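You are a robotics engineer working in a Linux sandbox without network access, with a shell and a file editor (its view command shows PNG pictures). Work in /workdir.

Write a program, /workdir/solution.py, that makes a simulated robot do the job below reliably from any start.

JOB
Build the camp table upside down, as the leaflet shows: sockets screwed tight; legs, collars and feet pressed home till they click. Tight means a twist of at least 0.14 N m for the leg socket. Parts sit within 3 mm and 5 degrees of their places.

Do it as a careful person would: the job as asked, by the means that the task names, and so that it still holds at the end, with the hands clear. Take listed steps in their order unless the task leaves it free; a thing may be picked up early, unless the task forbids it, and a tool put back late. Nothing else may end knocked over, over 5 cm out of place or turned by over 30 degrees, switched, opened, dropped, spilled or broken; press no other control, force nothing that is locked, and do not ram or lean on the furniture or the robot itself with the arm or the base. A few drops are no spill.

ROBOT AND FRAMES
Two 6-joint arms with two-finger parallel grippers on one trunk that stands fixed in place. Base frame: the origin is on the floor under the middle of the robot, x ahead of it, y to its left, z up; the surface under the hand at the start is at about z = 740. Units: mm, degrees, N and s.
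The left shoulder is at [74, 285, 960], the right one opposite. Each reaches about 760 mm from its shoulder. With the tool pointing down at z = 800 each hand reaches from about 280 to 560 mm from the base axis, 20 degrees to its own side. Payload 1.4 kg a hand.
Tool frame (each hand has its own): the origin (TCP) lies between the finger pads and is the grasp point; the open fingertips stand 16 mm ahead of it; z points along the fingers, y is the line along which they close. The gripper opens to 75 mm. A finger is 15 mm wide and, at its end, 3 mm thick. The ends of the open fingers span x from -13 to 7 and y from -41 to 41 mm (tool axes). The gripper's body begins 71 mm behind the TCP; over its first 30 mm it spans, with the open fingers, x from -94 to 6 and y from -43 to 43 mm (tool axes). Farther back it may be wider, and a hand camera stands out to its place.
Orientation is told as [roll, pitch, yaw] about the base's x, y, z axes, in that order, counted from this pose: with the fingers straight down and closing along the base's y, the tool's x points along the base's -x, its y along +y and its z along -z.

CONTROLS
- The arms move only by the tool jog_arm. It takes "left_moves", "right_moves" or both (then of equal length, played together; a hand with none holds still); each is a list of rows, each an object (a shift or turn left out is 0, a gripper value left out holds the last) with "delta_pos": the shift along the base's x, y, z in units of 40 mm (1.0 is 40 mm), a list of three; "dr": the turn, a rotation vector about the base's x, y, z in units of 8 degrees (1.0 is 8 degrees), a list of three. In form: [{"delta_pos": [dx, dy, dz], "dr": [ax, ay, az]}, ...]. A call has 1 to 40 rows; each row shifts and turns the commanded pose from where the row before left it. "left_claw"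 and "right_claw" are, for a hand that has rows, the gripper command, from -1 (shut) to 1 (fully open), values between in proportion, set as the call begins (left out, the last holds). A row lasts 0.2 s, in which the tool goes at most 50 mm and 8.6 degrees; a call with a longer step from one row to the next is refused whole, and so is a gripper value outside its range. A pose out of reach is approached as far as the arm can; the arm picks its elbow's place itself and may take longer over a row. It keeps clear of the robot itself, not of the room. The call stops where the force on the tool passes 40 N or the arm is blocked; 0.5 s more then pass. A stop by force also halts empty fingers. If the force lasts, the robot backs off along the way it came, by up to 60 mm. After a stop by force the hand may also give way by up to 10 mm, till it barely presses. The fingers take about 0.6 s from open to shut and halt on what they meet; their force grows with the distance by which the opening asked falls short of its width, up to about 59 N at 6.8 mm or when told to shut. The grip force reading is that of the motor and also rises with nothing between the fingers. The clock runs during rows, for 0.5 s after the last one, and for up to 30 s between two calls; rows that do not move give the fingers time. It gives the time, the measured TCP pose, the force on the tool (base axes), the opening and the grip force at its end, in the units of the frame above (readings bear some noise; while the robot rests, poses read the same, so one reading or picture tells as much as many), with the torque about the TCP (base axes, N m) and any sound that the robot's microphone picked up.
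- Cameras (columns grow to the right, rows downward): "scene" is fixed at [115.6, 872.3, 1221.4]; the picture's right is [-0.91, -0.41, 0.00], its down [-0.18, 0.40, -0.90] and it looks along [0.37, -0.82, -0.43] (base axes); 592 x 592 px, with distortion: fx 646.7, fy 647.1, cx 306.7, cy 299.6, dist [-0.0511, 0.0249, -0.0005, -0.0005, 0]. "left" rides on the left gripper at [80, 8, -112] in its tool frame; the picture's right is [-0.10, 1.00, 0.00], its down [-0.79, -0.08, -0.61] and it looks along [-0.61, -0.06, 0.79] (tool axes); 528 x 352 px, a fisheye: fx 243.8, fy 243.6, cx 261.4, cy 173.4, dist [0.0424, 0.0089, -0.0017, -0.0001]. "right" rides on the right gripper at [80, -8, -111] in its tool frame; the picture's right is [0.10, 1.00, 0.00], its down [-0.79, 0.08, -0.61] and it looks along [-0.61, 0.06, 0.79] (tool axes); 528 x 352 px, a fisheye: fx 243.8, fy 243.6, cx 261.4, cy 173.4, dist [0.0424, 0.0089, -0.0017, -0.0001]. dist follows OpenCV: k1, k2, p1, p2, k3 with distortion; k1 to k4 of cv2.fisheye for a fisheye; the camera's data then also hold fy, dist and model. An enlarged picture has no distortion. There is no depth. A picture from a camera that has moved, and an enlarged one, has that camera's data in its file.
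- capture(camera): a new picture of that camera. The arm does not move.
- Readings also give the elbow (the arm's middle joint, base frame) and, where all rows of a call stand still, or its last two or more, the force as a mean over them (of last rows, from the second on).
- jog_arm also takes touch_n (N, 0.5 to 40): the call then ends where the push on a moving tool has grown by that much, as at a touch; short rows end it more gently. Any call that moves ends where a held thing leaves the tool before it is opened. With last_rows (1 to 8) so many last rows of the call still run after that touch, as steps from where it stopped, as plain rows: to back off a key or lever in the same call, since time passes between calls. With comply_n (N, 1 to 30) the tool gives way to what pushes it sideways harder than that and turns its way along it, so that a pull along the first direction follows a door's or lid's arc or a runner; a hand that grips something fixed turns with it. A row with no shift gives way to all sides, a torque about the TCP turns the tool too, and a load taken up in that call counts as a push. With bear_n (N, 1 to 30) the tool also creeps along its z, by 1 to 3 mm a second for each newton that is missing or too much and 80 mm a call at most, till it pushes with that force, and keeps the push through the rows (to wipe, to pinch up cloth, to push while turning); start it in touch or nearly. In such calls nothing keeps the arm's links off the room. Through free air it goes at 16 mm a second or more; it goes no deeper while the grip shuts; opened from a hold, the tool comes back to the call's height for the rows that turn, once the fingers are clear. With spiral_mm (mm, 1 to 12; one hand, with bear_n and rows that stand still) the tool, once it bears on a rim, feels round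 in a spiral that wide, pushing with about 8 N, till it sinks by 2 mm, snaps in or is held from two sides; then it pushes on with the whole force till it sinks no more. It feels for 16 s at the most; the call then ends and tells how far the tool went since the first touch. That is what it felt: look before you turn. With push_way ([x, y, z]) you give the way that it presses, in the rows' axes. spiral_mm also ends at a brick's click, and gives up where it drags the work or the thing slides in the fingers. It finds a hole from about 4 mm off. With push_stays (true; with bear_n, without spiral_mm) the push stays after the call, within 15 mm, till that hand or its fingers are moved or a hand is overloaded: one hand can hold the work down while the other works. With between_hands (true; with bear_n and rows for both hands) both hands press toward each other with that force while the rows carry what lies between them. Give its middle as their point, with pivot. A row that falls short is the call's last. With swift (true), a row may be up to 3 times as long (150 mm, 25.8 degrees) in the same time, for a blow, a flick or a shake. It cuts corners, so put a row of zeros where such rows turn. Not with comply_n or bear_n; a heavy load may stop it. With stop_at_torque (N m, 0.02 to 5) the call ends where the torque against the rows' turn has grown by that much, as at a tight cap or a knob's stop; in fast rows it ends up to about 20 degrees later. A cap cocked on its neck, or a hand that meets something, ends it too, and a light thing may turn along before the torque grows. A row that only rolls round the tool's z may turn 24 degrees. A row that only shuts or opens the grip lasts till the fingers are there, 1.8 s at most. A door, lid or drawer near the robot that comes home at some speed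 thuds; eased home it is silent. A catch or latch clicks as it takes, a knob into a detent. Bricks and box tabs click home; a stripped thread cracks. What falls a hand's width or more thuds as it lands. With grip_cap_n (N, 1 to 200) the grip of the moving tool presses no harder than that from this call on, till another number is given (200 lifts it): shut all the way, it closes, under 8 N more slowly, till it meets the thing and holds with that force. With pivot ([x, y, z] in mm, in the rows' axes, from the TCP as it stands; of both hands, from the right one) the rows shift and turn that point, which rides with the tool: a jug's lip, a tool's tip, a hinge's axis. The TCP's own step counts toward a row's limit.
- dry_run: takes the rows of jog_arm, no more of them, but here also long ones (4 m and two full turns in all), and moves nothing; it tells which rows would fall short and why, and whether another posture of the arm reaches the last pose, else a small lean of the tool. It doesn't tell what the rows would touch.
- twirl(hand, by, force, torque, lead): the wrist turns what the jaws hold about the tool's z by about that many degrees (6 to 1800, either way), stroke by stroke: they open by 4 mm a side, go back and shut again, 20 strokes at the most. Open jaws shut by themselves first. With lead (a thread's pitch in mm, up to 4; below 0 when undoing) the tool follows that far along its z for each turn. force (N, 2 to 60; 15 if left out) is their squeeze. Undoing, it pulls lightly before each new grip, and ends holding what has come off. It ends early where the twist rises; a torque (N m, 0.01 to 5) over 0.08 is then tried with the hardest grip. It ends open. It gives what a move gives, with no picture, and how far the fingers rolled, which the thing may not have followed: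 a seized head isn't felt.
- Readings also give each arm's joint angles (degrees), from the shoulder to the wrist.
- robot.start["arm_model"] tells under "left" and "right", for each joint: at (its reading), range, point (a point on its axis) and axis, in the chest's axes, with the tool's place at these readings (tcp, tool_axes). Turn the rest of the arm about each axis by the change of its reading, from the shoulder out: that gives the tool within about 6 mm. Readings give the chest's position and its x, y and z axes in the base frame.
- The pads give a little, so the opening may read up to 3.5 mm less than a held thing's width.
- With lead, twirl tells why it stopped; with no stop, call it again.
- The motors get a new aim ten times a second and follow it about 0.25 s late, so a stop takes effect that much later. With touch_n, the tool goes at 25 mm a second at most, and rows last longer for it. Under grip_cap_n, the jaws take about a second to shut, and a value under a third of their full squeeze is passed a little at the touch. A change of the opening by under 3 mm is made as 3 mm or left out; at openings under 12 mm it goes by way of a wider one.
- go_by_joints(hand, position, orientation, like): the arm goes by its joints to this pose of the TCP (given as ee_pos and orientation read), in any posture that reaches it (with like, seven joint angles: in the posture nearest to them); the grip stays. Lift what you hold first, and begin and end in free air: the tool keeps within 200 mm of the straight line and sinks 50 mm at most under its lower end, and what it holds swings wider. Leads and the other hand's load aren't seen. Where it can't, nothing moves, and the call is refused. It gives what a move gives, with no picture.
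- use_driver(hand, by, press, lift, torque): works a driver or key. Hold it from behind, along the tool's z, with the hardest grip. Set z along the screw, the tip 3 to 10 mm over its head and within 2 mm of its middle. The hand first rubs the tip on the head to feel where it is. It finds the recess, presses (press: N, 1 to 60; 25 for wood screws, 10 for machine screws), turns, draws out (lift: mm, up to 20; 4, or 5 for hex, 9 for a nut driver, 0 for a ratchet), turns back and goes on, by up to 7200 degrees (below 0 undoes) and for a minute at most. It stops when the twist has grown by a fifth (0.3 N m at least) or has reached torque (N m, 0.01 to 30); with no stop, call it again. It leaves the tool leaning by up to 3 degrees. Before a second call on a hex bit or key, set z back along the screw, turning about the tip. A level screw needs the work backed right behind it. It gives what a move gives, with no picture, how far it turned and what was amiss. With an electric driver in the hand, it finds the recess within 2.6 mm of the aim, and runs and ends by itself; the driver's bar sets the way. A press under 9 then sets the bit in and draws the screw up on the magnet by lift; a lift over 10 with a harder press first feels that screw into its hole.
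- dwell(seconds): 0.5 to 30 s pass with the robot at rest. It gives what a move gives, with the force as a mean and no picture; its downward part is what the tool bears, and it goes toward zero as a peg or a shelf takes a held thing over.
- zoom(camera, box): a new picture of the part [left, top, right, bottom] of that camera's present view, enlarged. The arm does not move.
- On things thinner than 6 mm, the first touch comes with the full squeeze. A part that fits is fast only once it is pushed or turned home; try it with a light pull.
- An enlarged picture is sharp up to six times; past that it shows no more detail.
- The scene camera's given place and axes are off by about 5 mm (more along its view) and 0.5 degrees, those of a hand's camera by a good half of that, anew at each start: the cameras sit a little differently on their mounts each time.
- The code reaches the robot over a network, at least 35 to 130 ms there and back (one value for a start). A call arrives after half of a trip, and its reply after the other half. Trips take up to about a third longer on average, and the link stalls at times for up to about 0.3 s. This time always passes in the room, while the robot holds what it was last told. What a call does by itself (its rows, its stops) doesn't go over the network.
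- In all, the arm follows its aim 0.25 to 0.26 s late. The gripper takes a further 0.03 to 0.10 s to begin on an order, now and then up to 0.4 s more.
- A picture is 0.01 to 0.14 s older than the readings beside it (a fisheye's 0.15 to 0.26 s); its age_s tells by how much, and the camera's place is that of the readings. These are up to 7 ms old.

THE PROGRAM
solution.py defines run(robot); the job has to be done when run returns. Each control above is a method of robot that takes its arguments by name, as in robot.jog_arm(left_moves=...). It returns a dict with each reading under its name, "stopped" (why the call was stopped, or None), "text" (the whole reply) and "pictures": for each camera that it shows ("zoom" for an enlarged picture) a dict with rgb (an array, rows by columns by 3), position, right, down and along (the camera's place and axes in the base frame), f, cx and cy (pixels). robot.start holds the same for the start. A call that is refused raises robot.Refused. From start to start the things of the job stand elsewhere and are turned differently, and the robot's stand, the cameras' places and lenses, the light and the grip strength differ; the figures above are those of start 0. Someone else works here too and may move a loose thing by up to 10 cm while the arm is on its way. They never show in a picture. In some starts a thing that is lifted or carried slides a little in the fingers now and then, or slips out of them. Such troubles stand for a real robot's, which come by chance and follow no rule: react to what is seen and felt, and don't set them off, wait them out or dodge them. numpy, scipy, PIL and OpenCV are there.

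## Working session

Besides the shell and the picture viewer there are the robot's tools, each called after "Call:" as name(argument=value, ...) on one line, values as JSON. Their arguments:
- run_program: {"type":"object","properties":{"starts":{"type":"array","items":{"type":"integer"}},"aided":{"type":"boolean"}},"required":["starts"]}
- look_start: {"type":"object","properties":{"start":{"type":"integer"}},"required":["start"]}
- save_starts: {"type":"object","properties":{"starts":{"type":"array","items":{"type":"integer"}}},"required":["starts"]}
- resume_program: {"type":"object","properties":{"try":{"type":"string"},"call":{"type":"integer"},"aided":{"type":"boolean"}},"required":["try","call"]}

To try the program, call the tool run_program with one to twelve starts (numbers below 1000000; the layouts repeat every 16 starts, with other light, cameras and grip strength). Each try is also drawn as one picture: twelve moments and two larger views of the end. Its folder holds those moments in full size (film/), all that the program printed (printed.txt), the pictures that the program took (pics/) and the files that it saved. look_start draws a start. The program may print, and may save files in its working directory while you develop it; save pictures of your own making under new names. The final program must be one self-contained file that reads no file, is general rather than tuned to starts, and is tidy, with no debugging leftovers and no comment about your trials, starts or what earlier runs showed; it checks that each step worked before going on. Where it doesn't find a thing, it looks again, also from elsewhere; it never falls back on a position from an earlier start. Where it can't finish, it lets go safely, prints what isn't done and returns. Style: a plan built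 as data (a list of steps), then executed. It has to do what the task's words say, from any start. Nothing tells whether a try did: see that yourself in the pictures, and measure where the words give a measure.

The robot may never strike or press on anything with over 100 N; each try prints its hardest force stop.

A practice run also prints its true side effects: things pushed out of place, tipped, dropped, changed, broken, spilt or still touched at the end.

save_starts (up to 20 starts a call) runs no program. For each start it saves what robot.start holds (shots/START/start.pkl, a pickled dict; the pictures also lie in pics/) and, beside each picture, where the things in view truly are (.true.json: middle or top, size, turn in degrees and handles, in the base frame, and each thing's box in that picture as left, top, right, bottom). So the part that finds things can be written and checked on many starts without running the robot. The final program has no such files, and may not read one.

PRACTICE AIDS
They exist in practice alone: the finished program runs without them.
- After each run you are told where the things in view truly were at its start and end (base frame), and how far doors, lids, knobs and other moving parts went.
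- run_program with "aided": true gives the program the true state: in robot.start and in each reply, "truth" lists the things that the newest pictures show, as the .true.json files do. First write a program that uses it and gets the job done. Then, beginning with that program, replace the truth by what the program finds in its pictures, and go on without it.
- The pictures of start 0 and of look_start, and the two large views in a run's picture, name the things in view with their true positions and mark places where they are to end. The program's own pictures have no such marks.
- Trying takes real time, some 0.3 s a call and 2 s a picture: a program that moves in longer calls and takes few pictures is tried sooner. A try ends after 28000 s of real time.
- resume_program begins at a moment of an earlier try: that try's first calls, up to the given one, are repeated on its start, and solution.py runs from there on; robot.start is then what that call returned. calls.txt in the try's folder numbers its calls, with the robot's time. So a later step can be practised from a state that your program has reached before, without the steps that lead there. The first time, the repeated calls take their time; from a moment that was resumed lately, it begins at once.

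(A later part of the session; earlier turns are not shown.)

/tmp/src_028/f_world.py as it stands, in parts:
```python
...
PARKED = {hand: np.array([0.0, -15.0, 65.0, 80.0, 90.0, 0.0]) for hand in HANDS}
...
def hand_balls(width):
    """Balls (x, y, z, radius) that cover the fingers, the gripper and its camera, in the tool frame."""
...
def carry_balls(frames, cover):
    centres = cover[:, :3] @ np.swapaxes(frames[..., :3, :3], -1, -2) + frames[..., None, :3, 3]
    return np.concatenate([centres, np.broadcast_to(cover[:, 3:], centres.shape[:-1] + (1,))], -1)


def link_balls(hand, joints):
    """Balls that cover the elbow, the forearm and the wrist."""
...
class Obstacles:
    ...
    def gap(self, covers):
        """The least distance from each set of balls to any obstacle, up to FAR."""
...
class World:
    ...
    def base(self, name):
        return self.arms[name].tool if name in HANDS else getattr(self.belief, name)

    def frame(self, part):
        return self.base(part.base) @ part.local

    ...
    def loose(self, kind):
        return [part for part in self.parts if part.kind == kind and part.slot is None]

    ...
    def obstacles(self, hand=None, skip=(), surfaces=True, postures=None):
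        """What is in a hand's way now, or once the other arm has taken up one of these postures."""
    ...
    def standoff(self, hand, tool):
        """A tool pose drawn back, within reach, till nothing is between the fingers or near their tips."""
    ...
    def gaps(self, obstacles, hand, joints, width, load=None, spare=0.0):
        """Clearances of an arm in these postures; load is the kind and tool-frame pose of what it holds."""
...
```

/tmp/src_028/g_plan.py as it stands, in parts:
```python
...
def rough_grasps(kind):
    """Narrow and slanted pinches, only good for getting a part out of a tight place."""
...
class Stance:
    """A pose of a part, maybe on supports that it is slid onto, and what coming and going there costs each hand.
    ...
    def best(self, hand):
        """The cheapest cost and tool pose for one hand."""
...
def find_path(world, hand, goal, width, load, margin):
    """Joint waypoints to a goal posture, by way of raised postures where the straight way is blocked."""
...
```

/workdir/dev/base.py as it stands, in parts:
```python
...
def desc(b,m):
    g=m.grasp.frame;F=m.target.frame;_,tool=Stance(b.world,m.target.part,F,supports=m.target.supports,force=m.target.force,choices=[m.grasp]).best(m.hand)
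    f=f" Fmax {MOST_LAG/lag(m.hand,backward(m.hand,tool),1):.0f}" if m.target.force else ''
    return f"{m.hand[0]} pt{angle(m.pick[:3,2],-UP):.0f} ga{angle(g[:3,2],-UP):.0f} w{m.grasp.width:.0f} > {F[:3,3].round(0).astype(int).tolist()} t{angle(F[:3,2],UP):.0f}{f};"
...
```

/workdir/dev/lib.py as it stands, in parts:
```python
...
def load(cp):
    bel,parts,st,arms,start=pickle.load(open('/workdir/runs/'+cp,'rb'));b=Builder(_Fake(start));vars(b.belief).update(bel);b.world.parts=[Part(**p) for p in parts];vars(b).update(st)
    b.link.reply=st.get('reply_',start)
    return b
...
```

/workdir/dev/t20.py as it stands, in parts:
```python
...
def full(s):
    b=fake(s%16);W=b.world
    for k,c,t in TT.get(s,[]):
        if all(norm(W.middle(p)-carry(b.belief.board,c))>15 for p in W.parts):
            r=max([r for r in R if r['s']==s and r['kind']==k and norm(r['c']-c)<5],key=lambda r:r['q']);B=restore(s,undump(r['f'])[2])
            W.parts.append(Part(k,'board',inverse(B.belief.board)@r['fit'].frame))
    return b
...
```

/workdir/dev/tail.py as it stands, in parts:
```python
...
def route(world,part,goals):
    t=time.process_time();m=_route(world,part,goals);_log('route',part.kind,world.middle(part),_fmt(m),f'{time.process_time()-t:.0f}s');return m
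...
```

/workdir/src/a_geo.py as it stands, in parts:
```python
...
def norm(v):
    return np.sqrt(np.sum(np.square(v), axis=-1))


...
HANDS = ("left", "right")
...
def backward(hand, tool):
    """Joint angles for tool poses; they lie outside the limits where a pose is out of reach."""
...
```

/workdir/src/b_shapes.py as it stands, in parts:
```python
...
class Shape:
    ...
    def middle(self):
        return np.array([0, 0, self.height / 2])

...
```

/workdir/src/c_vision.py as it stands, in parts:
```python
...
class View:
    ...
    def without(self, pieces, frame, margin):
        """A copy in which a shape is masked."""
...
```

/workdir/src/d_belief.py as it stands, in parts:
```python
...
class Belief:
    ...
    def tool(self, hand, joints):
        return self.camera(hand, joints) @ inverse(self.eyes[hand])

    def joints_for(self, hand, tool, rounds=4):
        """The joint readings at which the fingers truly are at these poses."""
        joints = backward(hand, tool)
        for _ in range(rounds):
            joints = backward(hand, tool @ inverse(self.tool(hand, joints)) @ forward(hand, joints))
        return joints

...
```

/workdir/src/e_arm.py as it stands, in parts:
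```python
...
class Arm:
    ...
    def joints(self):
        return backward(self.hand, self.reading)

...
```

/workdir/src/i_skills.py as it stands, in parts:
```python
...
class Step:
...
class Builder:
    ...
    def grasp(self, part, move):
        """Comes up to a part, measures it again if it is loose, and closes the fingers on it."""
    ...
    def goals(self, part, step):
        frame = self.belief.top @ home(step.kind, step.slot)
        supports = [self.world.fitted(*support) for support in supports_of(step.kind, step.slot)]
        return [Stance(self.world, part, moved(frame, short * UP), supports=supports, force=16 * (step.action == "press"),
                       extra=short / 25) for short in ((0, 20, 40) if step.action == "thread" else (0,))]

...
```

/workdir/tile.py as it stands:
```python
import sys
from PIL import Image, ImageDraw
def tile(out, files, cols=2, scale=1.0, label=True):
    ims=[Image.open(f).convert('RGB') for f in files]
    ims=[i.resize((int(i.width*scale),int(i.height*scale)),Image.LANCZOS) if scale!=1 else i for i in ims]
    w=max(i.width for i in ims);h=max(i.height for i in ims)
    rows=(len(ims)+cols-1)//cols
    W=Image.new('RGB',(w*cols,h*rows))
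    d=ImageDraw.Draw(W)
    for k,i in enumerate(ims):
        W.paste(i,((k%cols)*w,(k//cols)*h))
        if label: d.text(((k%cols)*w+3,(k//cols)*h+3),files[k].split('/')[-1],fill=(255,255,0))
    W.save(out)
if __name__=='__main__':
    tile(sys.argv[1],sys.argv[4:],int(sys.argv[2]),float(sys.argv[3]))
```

```bash
cd /workdir; cat > dev/t22.py <<'EOF'
exec(open('/workdir/dev/base.py').read())
b=load('028_start34/cp13.pkl');W=b.world
for slot in (1,3):
  step=Step('collar',slot,'press')
  for part in W.loose('collar'):
    m=route(W,part,b.goals(part,step))
    print(slot,W.middle(part).round(),[desc(b,x) for x in m])
    if not m: continue
    m=m[0];h=m.hand
    T=W.standoff(h,W.frame(part)@m.pick);q=W.belief.joints_for(h,T)
    print('  goal',q.round(),T[:3,3].round(),'gap',W.gaps(W.obstacles(h),h,q[None],m.grasp.opening),'noarm',W.gaps(W.obstacles(),h,q[None],m.grasp.opening),[find_path(W,h,q,m.grasp.opening,None,mm) is not None for mm in (18,12,7) for _ in range(2)])
EOF
OMP_NUM_THREADS=1 python dev/t22.py; grep -n "SETBACK" runs/028_start38/out.txt | tail -22 | cut -c1-150
```

```text
1 [ 404. -227.  759.] ['l pt50 ga50 w22 > [629, 110, 883] t0 Fmax 11;']
  goal [56. 52. 84. -9. 83. -2.] [ 387. -196.  794.] gap [3.03] noarm [3.03] [False, False, True, False, False, False]
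1 [ 495. -377.  758.] ['r pt0 ga0 w22 > [444, -265, 753] t0;', 'l pt50 ga50 w22 > [629, 110, 883] t0 Fmax 11;']
  goal [-11.  56.  63.  61.  90.   1.] [ 495. -376.  806.] gap [25.] noarm [25.] [True, True, True, True, True, True]
1 [ 463. -205.  758.] ['l pt50 ga50 w22 > [629, 110, 883] t0 Fmax 11;']
  goal [ 57.  59.  71.   2. 107.  19.] [ 432. -188.  794.] gap [3.95] noarm [3.95] [False, False, False, False, False, False]
1 [ 606. -364.  758.] ['r pt50 ga50 w22 > [400, 124, 753] t0;', 'l pt50 ga50 w22 > [629, 110, 883] t0 Fmax 11;']
  goal [ -7.  40. 112. -22.  93.   3.] [ 572. -358.  794.] gap [6.43] noarm [6.43] [True, True, True, True, True, True]
3 [ 404. -227.  759.] ['l pt50 ga50 w22 > [465, 153, 883] t0 Fmax 14;']
  goal [56. 52. 84. -9. 83. -2.] [ 387. -196.  794.] gap [3.03] noarm [3.03] [False, False, False, False, False, False]
3 [ 495. -377.  758.] ['r pt40 ga40 w22 > [465, 153, 883] t0 Fmax 12;']
  goal [  2.  42.  94.  38. 130.  82.] [ 490. -348.  798.] gap [25.] noarm [25.] [True, True, True, True, True, True]
3 [ 463. -205.  758.] ['l pt50 ga50 w22 > [465, 153, 883] t0 Fmax 14;']
  goal [ 57.  59.  71.   2. 107.  19.] [ 432. -188.  794.] gap [3.95] noarm [3.95] [False, False, False, False, False, False]
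3 [ 606. -364.  758.] ['r pt50 ga50 w22 > [465, 153, 883] t0 Fmax 10;']
  goal [ -7.  40. 112. -22.  93.   3.] [ 572. -358.  794.] gap [6.43] noarm [6.43] [True, True, True, True, True, True]
1696:[1303 3010]           SETBACK something is in the left hand's way
1732:[1326 3038]       SETBACK a collar isn't where it should be
1949:[1408 3614]         SETBACK something is in the left hand's way
2038:[1487 3718]     SETBACK the collar didn't click
2089:[1513 3763]           SETBACK the collar and its seat can't be made out
2097:[1517 3775]         SETBACK the left arm was stopped: stopped in row 11 (left hand): the arm was blocked; the commanded pose is now the measured 
2105:[1521 3781]         SETBACK something is in the left hand's way
2155:[1557 3821]         SETBACK something is in the left hand's way
2162:[1559 3823]         SETBACK the collar can't be put there as it is held
2195:[1579 3851]       SETBACK a collar isn't where it should be
2391:[1631 4390]         SETBACK no clear path for the left arm
2401:[1633 4399]         SETBACK no clear path for the right arm
2464:[1684 4469]         SETBACK something is in the left hand's way
2487:[1700 4495]         SETBACK no clear path for the right arm
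2588:[1782 4586]         SETBACK the foot didn't go on
2613:[1798 4612]         SETBACK no clear path for the right arm
2623:[1799 4618]         SETBACK no clear path for the right arm
2633:[1800 4623]         SETBACK no clear path for the right arm
2645:[1803 4634]         SETBACK something is in the left hand's way
2655:[1806 4644]         SETBACK no clear path for the right arm
2665:[1807 4649]         SETBACK no clear path for the right arm
2675:[1808 4658]         SETBACK no clear path for the right arm
```

```bash
cd /workdir; cat >> dev/t22.py <<'EOF'
def limiting(b,h,q,w):
    W=b.world;O=W.obstacles(h);hb=hand_balls(round(w));c=np.vstack([carry_balls(W.belief.tool(h,q),hb),link_balls(h,q)])
    g=O.gap(c[:,None]);
    for k in np.argsort(g)[:4]: print('   ',g[k].round(1),'ball',k,'of',len(hb),c[k].round(),hb[k].round() if k<len(hb) else 'link')
limiting(b,'left',np.array([56,52,84,-9,83,-2.]),36)
limiting(b,'left',np.array([57,59,71,2,107,19.]),36)
print([(p.kind,W.middle(p).round()) for p in W.parts if p.kind=='leg'])
for cp in ('cp30','cp32','cp34','cp35','cp39'):
    b=load(f'028_start38/{cp}.pkl');W=b.world
    for h in HANDS:
        a=b.arms[h];print(cp,h,a.joints.round(),a.tool[:3,3].round(),a.width,'gap',W.gaps(W.obstacles(h),h,a.joints[None],a.width),'alone',W.gaps(W.obstacles(h,postures=PARKED),h,a.joints[None],a.width),[find_path(W,h,PARKED[h],b.arms[h].width,None,m) is not None for m in (18,12,7)])
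EOF
OMP_NUM_THREADS=1 python dev/t22.py | tail -22; W=200 dev/o 028_start38 1630 1634 | head -20;  W=200 dev/o 028_start38 1796 1801 | head -30
```

```text
  goal [ 57.  59.  71.   2. 107.  19.] [ 432. -188.  794.] gap [3.95] noarm [3.95] [False, False, False, False, False, False]
3 [ 606. -364.  758.] ['r pt50 ga50 w22 > [465, 153, 883] t0 Fmax 10;']
  goal [ -7.  40. 112. -22.  93.   3.] [ 572. -358.  794.] gap [6.43] noarm [6.43] [True, True, True, True, True, True]
    3.9 ball 431 of 463 [ 384. -120.  860.   11.] [  0.  37. -93.  11.]
    7.3 ball 469 of 463 [ 340. -115.  943.   48.] link
    9.1 ball 425 of 463 [ 388. -128.  871.   11.] [-14.  37. -93.  11.]
    17.5 ball 430 of 463 [ 371. -128.  860.   11.] [  0.  22. -93.  11.]
    6.2 ball 425 of 463 [ 394. -127.  862.   11.] [-14.  37. -93.  11.]
    7.6 ball 431 of 463 [ 386. -122.  851.   11.] [  0.  37. -93.  11.]
    11.0 ball 419 of 463 [ 402. -132.  873.   11.] [-29.  37. -93.  11.]
    13.5 ball 389 of 463 [ 401. -130.  836.   11.] [  0.  37. -71.  11.]
[('leg', array([629., 110., 857.])), ('leg', array([465., 153., 857.])), ('leg', array([398., -98., 857.])), ('leg', array([ 651., -372.,  833.]))]
cp30 left [-27.  50.  60.  56.  92.   1.] [501. 528. 862.] 36.2 gap [25.] alone [25.] [True, True, True]
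cp30 right [ -0. -15.  64.  80.  90.  -0.] [ 312. -306. 1236.] 36.2 gap [25.] alone [25.] [True, True, True]
cp32 left [ 22.  30. 110.  11.  93.   0.] [462. 139. 808.] 36.6 gap [19.28] alone [19.28] [True, True, True]
cp32 right [ -0. -16.  65.  80.  89.  -1.] [ 310. -306. 1232.] 36.2 gap [25.] alone [25.] [True, True, True]
cp34 left [ -4.  21. 133. -12.  96.   2.] [454. 337. 805.] 36.4 gap [20.78] alone [20.78] [True, True, True]
cp34 right [  0. -15.  64.  81.  91.  -0.] [ 309. -304. 1234.] 36.2 gap [25.] alone [25.] [True, True, True]
cp35 left [ -0. -15.  64.  81.  89.  -0.] [ 310.  292. 1239.] 36.4 gap [25.] alone [25.] [True, True, True]
cp35 right [  0. -15.  65.  80.  91.  -0.] [ 309. -304. 1234.] 36.2 gap [25.] alone [25.] [True, True, True]
cp39 left [ -1. -15.  65.  80.  89.  -1.] [ 318.  294. 1235.] 36.4 gap [25.] alone [25.] [True, True, True]
cp39 right [  1. -15.  65.  81.  91.   0.] [ 309. -304. 1235.] 36.2 gap [25.] alone [25.] [True, True, True]
[1630 4369] identify [569.7 469.2 755.5] ['long brace', 'short brace'] -> short brace [485.6 466.9 756.6] tilt 0 q0.40
[1630 4369] identify [567.2 359.9 755.5] ['long brace', 'short brace'] -> long brace [714. 446.1 745.4] tilt 0 q0.47
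[1630 4369] identify [531.7 355.3 755.5] ['long brace', 'short brace'] -> short brace [563.6 269.6 756.4] tilt 0 q0.02
[1630 4369] identify [555.8 327.6 755.5] ['long brace', 'short brace'] -> long brace [413.9 220.1 756.5] tilt 0 q0.00
[1630 4369] CHECKPOINT cp29 pics 456 cpu 2377
[1630 4369] perform foot/1
[1630 4369] press foot/1
[1630 4369] deliver foot/1
[1630 4369] route foot [ 488.2 -143.5 763.4] [M(left ga40+ w23 [-6.1 0. 25.6] S[563.9 16.7 921.5]t0)] 1s
[1630 4369] grasp <foot board None> M(left ga40+ w23 [-6.1 0. 25.6] S[563.9 16.7 921.5]t0)
[1631 4390] SETBACK no clear path for the left arm
[1631 4390] FAILED _perform2 foot/1 no clear path for the left arm
[1631 4390] recover
[1631 4390] CHECKPOINT cp30 pics 456 cpu 2381
[1631 4390] perform foot/0
[1631 4390] press foot/0
[1631 4390] deliver foot/0
[1631 4390] route foot [ 488.2 -143.5 763.4] [M(right ga40+ w23 [-3.9 0. 27.6] S[ 512.2 -238.1 921.5]t0)] 1s
[1631 4390] grasp <foot board None> M(right ga40+ w23 [-3.9 0. 27.6] S[ 512.2 -238.1 921.5]t0)
[1633 4399] SETBACK no clear path for the right arm
[1796 4606] CHECKPOINT cp34 pics 493 cpu 2416
[1796 4606] perform foot/0
[1796 4606] press foot/0
[1796 4606] deliver foot/0
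[1796 4606] route foot [ 488.2 -143.5 763.2] [M(right ga30+ w23 [-4.7 0. 26.5] S[ 518.7 -240.2 921.3]t0)] 0s
[1796 4606] grasp <foot board None> M(right ga30+ w23 [-4.7 0. 26.5] S[ 518.7 -240.2 921.3]t0)
[1798 4612] SETBACK no clear path for the right arm
[1798 4612] FAILED _perform2 foot/0 no clear path for the right arm
[1798 4612] recover
[1798 4612] CHECKPOINT cp35 pics 493 cpu 2421
[1798 4612] perform foot/3
[1798 4612] press foot/3
[1798 4612] deliver foot/3
[1798 4612] route foot [ 488.2 -143.5 763.2] [M(right ga30+ w23 [-4.7 0. 26.5] S[427.5 56.8 921.3]t0)] 1s
[1798 4612] grasp <foot board None> M(right ga30+ w23 [-4.7 0. 26.5] S[427.5 56.8 921.3]t0)
[1799 4618] SETBACK no clear path for the right arm
[1799 4618] FAILED _perform2 foot/3 no clear path for the right arm
[1799 4618] recover
[1799 4618] CHECKPOINT cp36 pics 493 cpu 2425
[1799 4618] perform foot/2
[1799 4618] press foot/2
[1799 4618] deliver foot/2
[1799 4618] route foot [ 488.2 -143.5 763.2] [M(right ga30+ w23 [-4.7 0. 26.5] S[ 355.4 -193. 921.3]t0)] 1s
[1799 4618] grasp <foot board None> M(right ga30+ w23 [-4.7 0. 26.5] S[ 355.4 -193. 921.3]t0)
[1800 4623] SETBACK no clear path for the right arm
[1800 4623] FAILED _perform2 foot/2 no clear path for the right arm
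[1800 4623] recover
[1800 4623] CHECKPOINT cp37 pics 493 cpu 2429
[1800 4623] perform foot/1
[1800 4623] press foot/1
```

```bash
cd /workdir; for s in 32 33 35 37 39 41 42 43; do echo -n "$s: "; grep -E "CHECKPOINT|END" runs/028_start$s/out.txt | awk '{gsub(/[\[\]]/,"");printf "%s/%s ",$1,$2}'; echo; done; head -5 runs/028_start42/calls.txt; ls -la --time-style=full-iso runs/028_start42/cp*.pkl | awk '{print $7}' | cut -c1-8 | tr '\n' ' '; echo;  ls -la --time-style=full-iso runs/029_start0/ | head -20; tail -2 runs/029_start0/out.txt
```

```text
32: 67/152 208/418 307/617 323/645 447/882 604/1181 638/1231 672/1280 692/1312 729/1362 780/1432 831/1508 836/1517 879/1573 920/1628 966/1692 1006/1747 1065/1842 1111/1904 1144/1953 1237/2065 1277/2124 1313/2176 1354/2236 
33: 115/277 172/371 273/566 412/820 512/1024 571/1132 685/1340 721/1392 760/1446 799/1505 800/1506 801/1509 903/1640 1008/2381 1050/2469 1070/2502 1114/2560 1169/2635 1208/2689 1263/2780 1297/2833 1384/2936 1475/3057 1564/3165 1652/3276 1740/3373 1801/3449 
35: 97/242 153/358 253/557 264/577 274/588 407/843 447/905 551/1109 693/1376 739/1444 776/1497 818/1555 853/1605 897/1664 941/1728 983/1785 1025/1839 1068/1904 1113/1967 1113/1967 1113/1967 1113/1967 1113/1967 1113/1967 1113/1967 1172/2067 1260/2175 1357/2291 1391/2334 1478/2444 1512/2489 1547/2546 
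37: 98/260 136/342 184/428 325/696 391/804 491/991 577/1122 696/1346 831/1699 849/1725 869/1753 903/1795 950/1864 997/1927 1046/1986 1084/2036 1125/2095 1170/2155 1220/2215 1310/2324 1342/2368 1438/2479 1475/2523 1566/2631 1651/2729 
39: 58/108 206/378 326/601 469/854 586/1081 629/1141 667/1191 707/1246 746/1302 767/1339 786/1363 832/1422 873/1479 917/1539 960/1599 999/1654 1015/1682 1112/1795 1198/1900 1282/1997 1375/2108 1460/2212 1496/2257 1586/2363 1680/2478 
41: 89/251 103/287 131/333 156/376 199/499 291/691 356/841 415/1009 532/1241 663/1490 704/1545 737/1591 779/1652 819/1711 862/1771 900/1828 943/1887 985/1942 1034/2026 1075/2082 1091/2107 1139/2177 1139/2177 1139/2177 1176/2235 1260/2337 1262/2344 1349/2453 1380/2493 1397/2522 1430/2566 1475/2629 
42: 100/249 150/324 252/520 381/753 500/974 667/1255 703/1307 743/1363 783/1418 820/1468 863/1524 909/1583 954/1641 1020/1722 1043/1754 1088/1811 1132/1866 1173/1920 1215/1978 1276/2063 1309/2107 1369/2186 1404/2236 
43: 108/276 239/511 354/724 460/921 656/1249 694/1305 713/1337 734/1368 771/1415 811/1467 858/1527 900/1582 944/1639 984/1695 1022/1754 1112/1850 1150/1896 1194/1952 1194/1952 1194/1952 1233/2008 1273/2059 1365/2166 1401/2207 1440/2266 
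1 0.1 s capture
2 0.2 s capture
3 1.9 s capture
4 2.3 s capture
5 5.8 s jog_arm
15:42:52 15:44:46 15:48:53 15:53:18 15:57:30 16:02:36 16:03:38 16:04:49 16:06:20 16:07:33 16:09:02 16:10:26 16:11:56 16:14:06 16:14:54 16:16:26 16:17:49 16:19:16 16:20:35 16:22:33 16:23:39 16:25:25 
total 1224
drwxr-xr-x  6 agent agent    4096 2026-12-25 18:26:23.633765191 +0000 .
drwxr-xr-x 66 agent agent    4096 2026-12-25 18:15:23.745765191 +0000 ..
-rw-r--r--  1 agent agent    4348 1970-01-01 00:00:00.000000000 +0000 calls.txt
drwxr-xr-x  2 agent agent    4096 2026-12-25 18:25:05.493765191 +0000 dbg
drwxr-xr-x  2 agent agent    4096 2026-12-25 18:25:05.457765191 +0000 dump
drwxr-xr-x  2 agent agent    4096 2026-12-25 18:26:23.509765191 +0000 film
-rw-r--r--  1 agent agent 1029838 1970-01-01 00:00:00.000000000 +0000 film.png
-rw-r--r--  1 agent agent   11524 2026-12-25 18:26:06.933765191 +0000 jog.txt
-rw-r--r--  1 agent agent   35073 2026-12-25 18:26:06.933765191 +0000 out.txt
drwxr-xr-x  2 agent agent   12288 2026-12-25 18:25:05.054482470 +0000 pics
-rw-r--r--  1 agent agent       0 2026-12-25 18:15:24.230553836 +0000 printed.txt
-rw-r--r--  1 agent agent  123211 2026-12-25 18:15:23.753669109 +0000 solution.py
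[237 369]      w jog_arm ['right_moves'] 37.0 0.0 [ 521.5 -325.   938.2]
[237 369] END pics 107 cpu 160
```

```bash
cd /workdir; for d in runs/027_* runs/028_*; do echo "$d $(stat -c %y $d/solution.py | cut -c12-19) $(stat -c %y $d/cp00.pkl | cut -c12-19) $(stat -c %y $d/out.txt | cut -c12-19) $(tail -1 $d/out.txt)"; done; df -h /workdir | tail -1; du -sh runs
```

```text
runs/027_start16 14:34:52 14:39:26 14:39:26 [145 128] END pics 117 cpu 36
runs/027_start17 14:34:26 14:39:13 14:39:13 [153 130] END pics 125 cpu 37
runs/027_start18 14:34:25 14:38:52 14:38:52 [135 133] END pics 107 cpu 34
runs/027_start19 14:34:56 14:39:15 14:39:15 [134 120] END pics 104 cpu 33
runs/027_start20 14:34:27 14:38:37 14:38:37 [127 117] END pics 99 cpu 33
runs/027_start21 14:34:56 14:39:39 14:39:39 [154 130] END pics 124 cpu 36
runs/027_start24 14:34:27 14:39:13 14:39:13 [155 130] END pics 125 cpu 36
runs/027_start25 14:35:25 14:40:03 14:40:03 [147 129] END pics 119 cpu 36
runs/027_start27 14:35:21 14:40:13 14:40:13 [163 139] END pics 133 cpu 38
runs/027_start28 14:35:20 14:39:35 14:39:35 [133 132] END pics 105 cpu 33
runs/027_start29 14:35:24 14:39:49 14:39:49 [139 120] END pics 113 cpu 36
runs/027_start30 14:34:49 14:39:22 14:39:22 [136 138] END pics 107 cpu 35
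runs/028_start32 15:25:02 15:35:45 16:25:43 [1354 2236] END pics 324 cpu 286
runs/028_start33 15:24:57 15:43:13 17:14:55 [1801 3449] END pics 446 cpu 1466
runs/028_start34 15:25:01 15:43:34 16:35:23 [1561 2413] END pics 442 cpu 596
runs/028_start35 15:23:23 15:41:20 16:36:12 [1547 2546] END pics 394 cpu 399
runs/028_start36 15:23:23 15:54:52 18:00:05 [1943 4898] END pics 1453 cpu 3517
runs/028_start37 15:25:02 15:43:23 16:48:25 [1651 2729] END pics 565 cpu 875
runs/028_start38 15:23:24 15:32:35 17:35:17 [1808 4658] END pics 493 cpu 2446
runs/028_start39 15:24:13 15:31:39 16:28:04 [1680 2478] END pics 358 cpu 274
runs/028_start40 15:24:19 15:46:09 16:33:25 [1116 1961] END pics 431 cpu 766
runs/028_start41 15:23:23 15:40:52 16:40:27 [1475 2629] END pics 447 cpu 633
runs/028_start42 15:24:17 15:42:52 16:26:25 [1404 2236] END pics 363 cpu 378
runs/028_start43 15:24:15 15:44:18 16:30:47 [1440 2266] END pics 374 cpu 409
/dev/vda        252G  7.4G   74G  10% /
5.9G	runs
```

```bash
cd /workdir; (OMP_NUM_THREADS=1 timeout 500 python dev/t20.py 12 > /tmp/t12.txt 2>&1 &) ; OMP_NUM_THREADS=1 timeout 500 python dev/t20.py 14 > /tmp/t14.txt 2>&1; sleep 20; cat /tmp/t12.txt /tmp/t14.txt | cut -c1-150
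```

```text
start 12 (535, -50)
    final socket [ 513. -325.  765.] r pt60 ga60 w24 > [620, 80, 757] t0;
     stroke left 50 110.0
    aside socket [ 585. -493.  754.] r pt80 ga80 w30 > [418, -264, 767] t96;
    final socket [ 418. -284.  765.] r pt60 ga60 w24 > [620, -180, 757] t0;
     stroke right 40 110.0
  FAIL socket 2 no socket can be reached
     stroke right 0 170.0
  FAIL socket 3 no socket can be found
     stroke left 0 170.0
    final leg [ 650. -262.  831.] r pt60 ga60 w16 > [620, 80, 775] t0 Fmax 8;
    final leg [ 650. -319.  831.] r pt40 ga40 w16 > [620, -180, 775] t0 Fmax 13;
    final leg [ 650. -376.  831.] r pt40 ga40 w16 > [450, 80, 775] t0 Fmax 14;
    final leg [ 650. -433.  831.] r pt40 ga40 w16 > [450, -180, 775] t0 Fmax 19;
    final long brace [535. 277. 763.] l pt52 ga52 w7 > [620, -50, 860] t0;
    final long brace [535. 335. 763.] l pt30 ga30 w7 > [450, -50, 860] t0;
    final short brace [535. 161. 763.] l pt60 ga60 w7 > [535, -180, 870] t0;
    final short brace [535. 219. 763.] l pt30 ga30 w7 > [535, 80, 870] t0;
    aside collar [ 476. -241.  757.] r pt50 ga50 w22 > [405, 171, 751] t0;
    final collar [405. 171. 757.] l pt50 ga50 w22 > [620, 80, 881] t0 Fmax 10;
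    final collar [ 521. -371.  757.] r pt40 ga40 w22 > [620, -180, 881] t0 Fmax 13;
    final collar [ 390. -202.  757.] l pt40 ga40 w22 > [450, 80, 881] t0 Fmax 17;
  FAIL collar 2 no collar can be found
    final foot [ 359. -105.  751.] l pt50 ga50 w23 > [620, 80, 921] t0 Fmax 10;
    final foot [ 564. -250.  762.] r pt40 ga40 w23 > [620, -180, 921] t0 Fmax 13;
    final foot [ 565. -376.  762.] r pt40 ga40 w23 > [450, 80, 921] t0 Fmax 14;
  FAIL foot 2 no foot can be found
start 14 (385, 50)
    aside socket [ 447. -181.  765.] r pt120 ga120 w30 > [399, -16, 773] t96;
    final socket [385.  -2. 771.] l pt50 ga50 w24 > [470, 180, 757] t0;
     stroke left 0 170.0
    aside socket [ 305. -396.  754.] r pt100 ga100 w30 > [399, -16, 773] t96;
    final socket [385.  -2. 771.] r pt60 ga60 w24 > [470, -80, 757] t0;
     stroke right 10 110.0
    aside socket [ 203. -374.  754.] r pt90 ga90 w40 > [399, 12, 773] t96;
    final socket [385.  -2. 771.] l pt60 ga60 w24 > [300, -80, 757] t0;
     stroke right 0 170.0
  FAIL socket 3 no socket can be found
     stroke left 0 170.0
    final leg [ 500. -162.  831.] l pt50 ga50 w16 > [470, 180, 775] t0 Fmax 20;
    final leg [ 500. -219.  831.] r pt20 ga20 w12 > [470, -80, 775] t0 Fmax 24;
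    final leg [ 500. -276.  831.] r pt30 ga30 w12 > [300, 180, 775] t0 Fmax 17;
    final leg [ 500. -333.  831.] r pt10 ga10 w12 > [300, -80, 775] t0 Fmax 48;
    final long brace [385. 377. 763.] l pt21 ga21 w7 > [470, 50, 860] t0;
    final long brace [385. 435. 763.] l pt15 ga15 w7 > [300, 50, 860] t0;
    final short brace [385. 261. 763.] l pt30 ga30 w7 > [385, -80, 870] t0;
    final short brace [385. 319. 763.] l pt15 ga15 w7 > [385, 180, 870] t0;
    final collar [ 318. -152.  757.] l pt20 ga20 w22 > [470, 180, 881] t0 Fmax 23;
    final collar [ 454. -283.  757.] r pt20 ga20 w22 > [470, -80, 881] t0 Fmax 24;
  FAIL collar 3 no collar can be reached
  FAIL collar 2 no collar can be found
    final foot [ 373. -148.  762.] l pt30 ga30 w23 > [470, 180, 921] t0 Fmax 22;
    final foot [ 349. -211.  762.] r pt20 ga20 w23 > [470, -80, 921] t0 Fmax 24;
    final foot [ 444. -330.  762.] r pt40 ga40 w23 > [300, 180, 921] t0 Fmax 14;
  FAIL foot 2 no foot can be found
```

```bash
cd /workdir; cat src/a_geo.py; ls shots/12/pics shots/14/pics; ls pics | head
```

```text
"""Builds the camp table upside down: sockets, legs, braces, collars and feet.

The hand cameras calibrate the arms against the board and the table top, and measure every
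part before it is gripped, in the fingers and where it ends up. A small planner picks hand,
grip and path, and sets a part down in between where one grip can't do the move.
Lengths are in mm, angles in degrees, poses are 4x4 matrices in the robot's base frame.
"""
import contextlib
import copy
import functools
import itertools
import math
import re
from dataclasses import dataclass, field, replace

import cv2
import numpy as np
from scipy.linalg import block_diag
from scipy.ndimage import gaussian_filter1d, maximum_filter1d
from scipy.sparse.csgraph import dijkstra
from scipy.spatial.distance import cdist
from scipy.spatial.transform import Rotation

cv2.setNumThreads(1)


class Setback(Exception):
    """An attempt didn't work out; looking again and retrying may help."""


class Stopped(Setback):
    """The robot ended a move early."""


# ---------------------------------------------------------------- rigid motion

EX, EY, UP = np.eye(3)


def norm(v):
    return np.sqrt(np.sum(np.square(v), axis=-1))


def unit(v):
    v = np.asarray(v, float)
    return v / np.maximum(norm(v), 1e-12)[..., None]


def rotation(vector):
    return Rotation.from_rotvec(vector, degrees=True).as_matrix()


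def rotvec(matrix):
    return Rotation.from_matrix(matrix).as_rotvec(degrees=True)


def pose(turn=np.eye(3), at=(0, 0, 0)):
    turn, at = np.asarray(turn, float), np.asarray(at, float)
    out = np.zeros(np.broadcast_shapes(turn.shape[:-2], at.shape[:-1]) + (4, 4))
    out[..., :3, :3], out[..., :3, 3], out[..., 3, 3] = turn, at, 1
    return out


def shift(x=0.0, y=0.0, z=0.0):
    return pose(at=(x, y, z))


def spin(axis, degrees):
    return pose(rotation(np.multiply.outer(np.asarray(degrees, float), axis)))


def inverse(frame):
    back = np.swapaxes(frame[..., :3, :3], -1, -2)
    return pose(back, -(back @ frame[..., :3, 3:])[..., 0])


def carry(frame, points):
    return np.asarray(points, float) @ frame[:3, :3].T + frame[:3, 3]


def moved(frame, by):
    return pose(frame[..., :3, :3], frame[..., :3, 3] + by)


def nudged(frame, twist):
    """Turns a frame about its own origin and shifts it, both in base axes."""
    return pose(rotation(twist[:3]) @ frame[:3, :3], frame[:3, 3] + twist[3:])


def swung(frame, pivot, degrees):
    """Turns a frame about the upright through a point."""
    return pose(at=pivot) @ spin(UP, degrees) @ moved(frame, -pivot)


def twist_between(start, end):
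    turn = rotvec(end[..., :3, :3] @ np.swapaxes(start[..., :3, :3], -1, -2))
    return np.concatenate([turn, end[..., :3, 3] - start[..., :3, 3]], -1)


def angle(a, b):
    return np.degrees(np.arccos(np.clip(np.sum(unit(a) * unit(b), -1), -1, 1)))


def pointing(heading, tilt, at):
    """A tool pose: fingers down, then tilted toward the heading."""
    return pose(at=at) @ spin(UP, heading) @ spin(EY, 180 - np.asarray(tilt, float))


# ---------------------------------------------------------------- arm kinematics

HANDS = ("left", "right")
SIDE = {"left": -1.0, "right": 1.0}
MOUNT = {"left": np.array([60.0, 300.0, 960.0]), "right": np.array([60.0, -300.0, 960.0])}
SHOULDER, UPPER_ARM, FOREARM, WRIST = 20.0, 264.0, math.hypot(245, 60), 74.0
FOREARM_BEND = math.atan2(60, 245)
TOOL_OFFSET, TOOL_LENGTH = 44.0, 166.3
JOINT_LOW = np.array([-148.0, -88.0, 22.0, -88.0, 2.0, -118.0])
JOINT_HIGH = np.array([148.0, 118.0, 175.0, 88.0, 178.0, 118.0])
JOINT_FRICTION = np.array([0.13, 0.33, 0.25, 0.26, 0.26, 0.15])
JOINT_STIFFNESS = np.array([80.0, 80.0, 80.0, 10.0, 10.0, 10.0])


def chain(hand, joints):
    """Tool pose, and a point on each joint's axis with that axis."""
    q = np.radians(joints)[..., None]
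    side = SIDE[hand]
    yaw = side * q[..., 0, :]
    out = np.cos(yaw) * EX + np.sin(yaw) * EY
    across = np.cos(yaw) * EY - np.sin(yaw) * EX

    def leaning(t):
        return np.sin(t) * out + np.cos(t) * UP

    pitch = q[..., 1, :] + q[..., 2, :] + q[..., 3, :]
    mount = MOUNT[hand] + 0 * out
    shoulder = mount + SHOULDER * out
    elbow = shoulder + UPPER_ARM * leaning(q[..., 1, :])
    wrist = elbow + FOREARM * leaning(q[..., 1, :] + q[..., 2, :] - FOREARM_BEND)
    cross = wrist + WRIST * leaning(pitch)
    back = leaning(pitch + math.pi / 2)
    sway, roll = side * (math.pi / 2 - q[..., 4, :]), side * q[..., 5, :]
    z = np.cos(sway) * leaning(pitch) + np.sin(sway) * across
    x = np.cos(roll) * back + np.sin(roll) * np.cross(z, back)
    tool = pose(np.stack([x, np.cross(z, x), z], -1), cross + TOOL_LENGTH * z + TOOL_OFFSET * x)
    points = np.stack([mount, shoulder, elbow, wrist, cross, cross], -2)
    axes = np.stack([side * UP + 0 * out, across, across, across, side * back, side * z], -2)
    return tool, points, axes


def forward(hand, joints):
    return chain(hand, joints)[0]


def backward(hand, tool):
    """Joint angles for tool poses; they lie outside the limits where a pose is out of reach."""
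    side = SIDE[hand]
    x, z = tool[..., :3, 0], tool[..., :3, 2]
    cross = tool[..., :3, 3] - TOOL_LENGTH * z - TOOL_OFFSET * x - MOUNT[hand]
    out = unit(cross * [1, 1, 0])
    sway = np.arcsin(np.clip(np.sum(z * np.cross(UP, out), -1), -1, 1))
    pitch = np.arctan2(np.sum(z * out, -1), z[..., 2]) % (2 * math.pi)
    far = np.sum(cross * out, -1) - SHOULDER - WRIST * np.sin(pitch)
    high = cross[..., 2] - WRIST * np.cos(pitch)
    cosine = (far**2 + high**2 - UPPER_ARM**2 - FOREARM**2) / (2 * UPPER_ARM * FOREARM)
    bend = np.arccos(np.clip(cosine, -1, 1))
    lift = np.arctan2(far, high) - np.arctan2(FOREARM * np.sin(bend), UPPER_ARM + FOREARM * np.cos(bend))
    back = np.cos(pitch)[..., None] * out - np.sin(pitch)[..., None] * UP
    roll = np.arctan2(np.sum(x * np.cross(z, back), -1), np.sum(x * back, -1))
    elbow = bend + FOREARM_BEND
    return np.degrees(np.stack([side * np.arctan2(out[..., 1], out[..., 0]), lift, elbow,
                                pitch - lift - elbow, math.pi / 2 - side * sway, side * roll], -1))


def joint_room(joints):
    """Degrees left to the nearest joint limit."""
    return np.minimum(joints - JOINT_LOW, JOINT_HIGH - joints).min(-1)


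def wind_up(hand, joints, force):
    """How far the soft joints must be aimed beyond where they stand to exert a force with the fingers."""
    tool, points, axes = chain(hand, joints)
    torques = np.sum(axes * np.cross((tool[..., None, :3, 3] - points) / 1000, force), -1)
    return np.degrees(torques / JOINT_STIFFNESS)


def lag(hand, joints, force):
    """How many mm the fingers stay behind their aim, along any base axis, while they press down with a force."""
    return np.abs(forward(hand, joints + wind_up(hand, joints, -force * UP)) - forward(hand, joints))[..., :3, 3].max(-1)


def weight_torques(hand, joints):
    """Rough gravity load (N m) on the shoulder, the elbow and the two wrist joints."""
    tool, points, axes = chain(hand, joints)
    masses = np.triu(np.tile([1.0, 0.9, 0.75, 0.7], (4, 1)))
    ends = np.concatenate([points[..., 2:5, :], points[..., 4:5, :] + 140 * tool[..., None, :3, 2]], -2)
    levers = masses @ ((points[..., 1:5, :] + ends) / 2) - masses.sum(1)[:, None] * points[..., 1:5, :]
    return np.sum(np.cross(levers, -9.81e-3 * UP) * axes[..., 1:5, :], -1)


shots/12/pics:
000_left.json
000_left.png
000_left.true.json
000_right.json
000_right.png
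000_right.true.json
000_scene.json
000_scene.png
000_scene.true.json

shots/14/pics:
000_left.json
000_left.png
000_left.true.json
000_right.json
000_right.png
000_right.true.json
000_scene.json
000_scene.png
000_scene.true.json
survey0.png
survey1.png
survey2.png
survey3.png
t.png
t2.png
```

```bash
cd /workdir; cat > dev/t23.py <<'EOF'
import sys;sys.argv=sys.argv[:1]
exec(open('/workdir/dev/t20.py').read())
for s,kind,at in ((12,'socket',(721,-338)),(14,'collar',(218,9))):
    b=full(s);W=b.world
    for p in W.parts:
        if p.kind in('socket','collar','foot'): print(s,p.kind,W.middle(p).round(),W.frame(p)[:3,2].round(2))
    p=min(W.loose(kind),key=lambda p:norm(W.middle(p)[:2]-at))
    for name,w in (('all',W),('nolegs',W.without(W.loose('leg'))),('nocups',W.without(W.loose('leg')+W.loose('cup')))):
      for nm,ch in (('grasps',None),('rough',rough_grasps(kind))):
        st=Stance(w,p,W.frame(p),choices=ch)
        for h in HANDS:
            n=np.isfinite(st.costs[h]).sum();c,T=st.best(h)
            print(name,nm,h,n,round(c,2),*((T[:3,2].round(2),T[:3,1].round(2),backward(h,T).round()) if np.isfinite(c) else ()))
EOF
OMP_NUM_THREADS=1 python dev/t23.py; cat shots/12/pics/*.true.json | python -c "
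import sys,re
print(sys.stdin.read()[:600])"
```

```text
12 socket [ 721. -338.  754.] [ 0.36 -0.93 -0.1 ]
12 collar [ 476. -241.  757.] [0. 0. 1.]
12 foot [ 564. -250.  762.] [0. 0. 1.]
12 socket [ 585. -493.  754.] [-0.22  0.97 -0.1 ]
12 collar [ 390. -202.  757.] [0. 0. 1.]
12 foot [ 359. -105.  751.] [0. 0. 1.]
12 socket [ 513. -325.  765.] [-0.37  0.92 -0.1 ]
12 collar [ 521. -371.  757.] [0. 0. 1.]
12 foot [ 565. -376.  762.] [0. 0. 1.]
all grasps left 0 inf
all grasps right 1 inf
all rough left 0 inf
all rough right 4 inf
nolegs grasps left 0 inf
nolegs grasps right 1 inf
nolegs rough left 0 inf
nolegs rough right 4 1.87 [ 0.66 -0.06 -0.75] [-0.12  0.98 -0.19] [ -2.  77.  37.  24.  93. -13.]
nocups grasps left 0 inf
nocups grasps right 1 inf
nocups rough left 0 inf
nocups rough right 4 1.87 [ 0.66 -0.06 -0.75] [-0.12  0.98 -0.19] [ -2.  77.  37.  24.  93. -13.]
14 socket [ 203. -374.  754.] [ 0.36  0.93 -0.09]
14 collar [ 318. -152.  757.] [0. 0. 1.]
14 foot [ 373. -148.  762.] [0. 0. 1.]
14 socket [ 305. -396.  754.] [-0.98  0.16 -0.1 ]
14 collar [218.   9. 751.] [-0.58 -0.35  0.73]
14 foot [ 349. -211.  762.] [0. 0. 1.]
14 socket [ 447. -181.  765.] [ 0.72 -0.69 -0.1 ]
14 collar [ 454. -283.  757.] [0. 0. 1.]
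14 foot [ 444. -330.  762.] [0. 0. 1.]
all grasps left 59 inf
all grasps right 26 inf
all rough left 356 inf
all rough right 268 1.24 [-0.15  0.5  -0.85] [0.6  0.73 0.32] [ 43.  32. 134.  -1.  62.  82.]
nolegs grasps left 59 inf
nolegs grasps right 26 inf
nolegs rough left 356 inf
nolegs rough right 268 1.24 [-0.15  0.5  -0.85] [0.6  0.73 0.32] [ 43.  32. 134.  -1.  62.  82.]
nocups grasps left 59 inf
nocups grasps right 26 inf
nocups rough left 356 inf
nocups rough right 268 1.24 [-0.15  0.5  -0.85] [0.6  0.73 0.32] [ 43.  32. 134.  -1.  62.  82.]
{"time_s": 0.0, "things": [{"name": "long brace", "centre": [535.0, 335.0, 763.0], "size": [284.0, 24.0, 10.0], "yaw": 0.0, "tilt": 0, "foot_top_z": [758.0, 768.0], "box": [421, 121, 472, 229]}, {"name": "short brace", "centre": [535.0, 219.0, 763.0], "size": [194.0, 24.0, 10.0], "yaw": 0.0, "tilt": 0, "foot_top_z": [758.0, 768.0], "box": [394, 152, 416, 204]}, {"name": "long brace", "centre": [535.0, 277.0, 763.0], "size": [284.0, 24.0, 10.0], "yaw": 0.0, "tilt": 0, "foot_top_z": [758.0, 768.0], "box": [410, 126, 449, 219]}, {"name": "short brace", "centre": [535.0, 161.0, 763.0], "size": [19
```

```bash
cd /workdir; python tile.py /tmp/a.png 2 1 shots/12/pics/000_scene.png shots/14/pics/000_scene.png shots/12/pics/000_right.png shots/14/pics/000_left.png; ls runs/027_start28/dbg | head -70 | tr '\n' ' '; grep -h "identify" runs/027_start28/out.txt runs/027_start30/out.txt | cut -c1-150 | head -50
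```

```text
0006_find_fingers_x_1_0.jpg 0016_find_fingers_x_2_0.jpg 
```

```bash
cd /workdir; grep -n "SETBACK" runs/028_start41/out.txt | cut -c1-170 | head -30; W=230 dev/o 028_start41 88 200 | grep -v identify | head -70
```

```text
99:[100 282]         SETBACK something is in the left hand's way
145:[131 333]     SETBACK no clear path for the right arm
173:[144 353]             SETBACK a socket isn't where it should be
216:[168 410]             SETBACK a socket isn't where it should be
421:[369 864]             SETBACK a socket isn't where it should be
1169:[1088 2103]         SETBACK something is in the left hand's way
1232:[1139 2177]         SETBACK no collar can be reached
1241:[1139 2177]         SETBACK no collar can be reached
1364:[1249 2321]         SETBACK the foot didn't go on
1387:[1262 2344]         SETBACK no clear path for the left arm
1469:[1338 2435]         SETBACK the foot didn't go on
1548:[1393 2510]           SETBACK a foot isn't where it should be
1657:[1470 2621]           SETBACK the foot and its seat can't be made out
1662:[1471 2623]     SETBACK a pose is out of the right arm's reach
1666:[1472 2624]     SETBACK a pose is out of the right arm's reach
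1670:[1473 2626]     SETBACK a pose is out of the right arm's reach
1674:[1474 2627]     SETBACK a pose is out of the right arm's reach
[89 251] CHECKPOINT cp00 pics 71 cpu 191
[89 251] perform socket/1
[89 251] screw socket/1
[89 251] deliver socket/1
[89 251] route socket [227.9 -93.3 763.9] [M(left ga50- w24 [ 7.3 0. 38.5] S[459.9 231.3 756.8]t0)] 1s
[89 251] grasp <socket board None> M(left ga50- w24 [ 7.3 0. 38.5] S[459.9 231.3 756.8]t0)
[93 274] remeasure left <socket board None>
[94 274] refit socket [ 184.5 -129.9 756.3] tilt 96.7 q0.49 v1.0 moved [ -0.1 0.1 3.2 -42.6 -38.1 -10.7]
[100 282] SETBACK something is in the left hand's way
[100 282] FAILED _perform2 socket/1 something is in the left hand's way
[100 282] recover
[100 282] free_hand left
[103 287] CHECKPOINT cp01 pics 73 cpu 195
[103 287] perform socket/3
[103 287] screw socket/3
[103 287] deliver socket/3
[103 287] route socket [ 184.5 -129.9 756.3] [] 2s
[103 287] route socket [ 373.4 -161.2 767.5] [M(right ga60+ w24 [-8.2 0. 39.1] S[289.2 231.5 759.9]t0)] 0s
[103 287] grasp <socket board None> M(right ga60+ w24 [-8.2 0. 39.1] S[289.2 231.5 759.9]t0)
[107 301] remeasure right <socket board None>
[108 301] refit socket [ 375.6 -158.2 767.8] tilt 96.5 q0.95 v1.0 moved [ 0. -0. 1.9 2.1 2.9 0.7]
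[112 308] place right <socket right None> S[289.2 231.5 759.9]t0
[115 314] fit socket [285.9 222.2 823.6] tilt 1.1 q0.93 n80 moved [-0.5 0.4 0. -0. 0.2 -1.7]
[116 316] gauge right <socket right None> [<stud top 3>]
[120 320] fit stud [291.9 231.3 772.7] tilt 0.0 q0.83 n11 moved [ 0. -0. -0. 1.8 -0.1 0.6]
[120 320] fit stud [292.3 231.8 773. ] tilt 0.0 q0.84 n34 moved [ 0. 0. -0. 2.2 0.3 0.8]
[120 320] fit socket [288. 231.3 784.5] tilt 1.3 q0.88 n167 moved [ 1.2 -0. -0.1 -1.6 1.7 -0.7]
[120 320] sd [ 3.2 3.9 14.2 2. 2.6 6.5] eyes [-196. 125. 244.] [ -42. -143. 24.]
[121 322] seek [288.9 221.1 814.1]
[124 325] lower [288.9 221.1 802.9] 3.60
[128 330] confirm left <socket top 3>
[129 330] remeasure left <socket top 3>
[130 330] refit socket [291.1 232.2 787.2] tilt 0.0 q0.93 v1.0 moved [ 0. -0. 0. 0.1 0.2 2.4]
[131 333] SETBACK no clear path for the right arm
[131 333] FAILED _perform2 socket/3 no clear path for the right arm
[131 333] recover
[131 333] CHECKPOINT cp02 pics 82 cpu 203
[131 333] perform socket/0
[131 333] screw socket/0
[131 333] deliver socket/0
[131 333] route socket [ 186.5 -131. 757.6] [M(right ga70+ w24 [-8.9 0. 33.7] S[391.6 -28.2 777.5]t96) M(right ga60+ w24 [-8.2 0. 39.1] S[463.2 -26.5 761.2]t0)] 2s
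[131 333] shift_aside <socket board None> M(right ga70+ w24 [-8.9 0. 33.7] S[391.6 -28.2 777.5]t96)
[131 333] grasp <socket board None> M(right ga70+ w24 [-8.9 0. 33.7] S[391.6 -28.2 777.5]t96)
[135 346] remeasure right <socket board None>
[136 346] refit socket [ 176.8 -136.1 758. ] tilt 96.6 q0.21 v1.0 moved [ 0.1 -0. -2.3 -9.9 -5.2 0.7]
[136 346] confirm right <socket board None>
[137 346] remeasure right <socket board None>
[138 346] refit socket [ 176.3 -136.1 757.9] tilt 96.7 q0.20 v1.0 moved [ 0. -0. -6. -10.4 -5.2 0.8]
[140 349] remeasure right <socket board None>
[141 349] refit socket [ 176. -135.2 757.8] tilt 96.8 q0.20 v1.0 moved [ -0. 0.1 -9.2 -10.8 -4.3 0.6]
[143 353] remeasure right <socket board None>
[144 353] refit socket [ 184.2 -120. 757.8] tilt 96.6 q0.12 v1.0 moved [ 0.1 -0.1 12.1 -2.6 11. 1. ]
[144 353] SETBACK a socket isn't where it should be
[144 353] FAILED _perform2 socket/0 a socket isn't where it should be
[144 353] recover
[144 353] survey {'socket': 4, 'leg': 4, 'long brace': 2, 'short brace': 2, 'collar': 4, 'foot': 4}
[156 376] CHECKPOINT cp03 pics 100 cpu 245
[156 376] perform socket/2
[156 376] screw socket/2
[156 376] deliver socket/2
[156 376] route socket [ 345. -354.7 757.7] [M(right ga100+ w30 [-9.4 0. 4.9] S[363.6 -28.1 776.8]t96) M(left ga60+ w24 [-8.2 0. 39.1] S[291.7 -28.3 760.5]t0)] 1s
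[156 376] shift_aside <socket board None> M(right ga100+ w30 [-9.4 0. 4.9] S[363.6 -28.1 776.8]t96)
[156 376] grasp <socket board None> M(right ga100+ w30 [-9.4 0. 4.9] S[363.6 -28.1 776.8]t96)
[159 401] remeasure right <socket board None>
[160 401] refit socket [ 346. -345.3 757.5] tilt 96.4 q0.20 v0.3 moved [-0. 0. 12.2 1. 9.3 -0.3]
[160 401] confirm right <socket board None>
[161 401] remeasure right <socket board None>
[162 401] refit socket [ 355.1 -345.3 757.6] tilt 96.4 q0.19 v0.3 moved [-0. -0. 12.7 10.1 9.2 -0.3]
[164 406] remeasure right <socket board None>
[165 406] refit socket [ 349.1 -364.4 757.6] tilt 96.3 q0.04 v0.3 moved [ 0. -0. -12.9 4.1 -10. -0.2]
```

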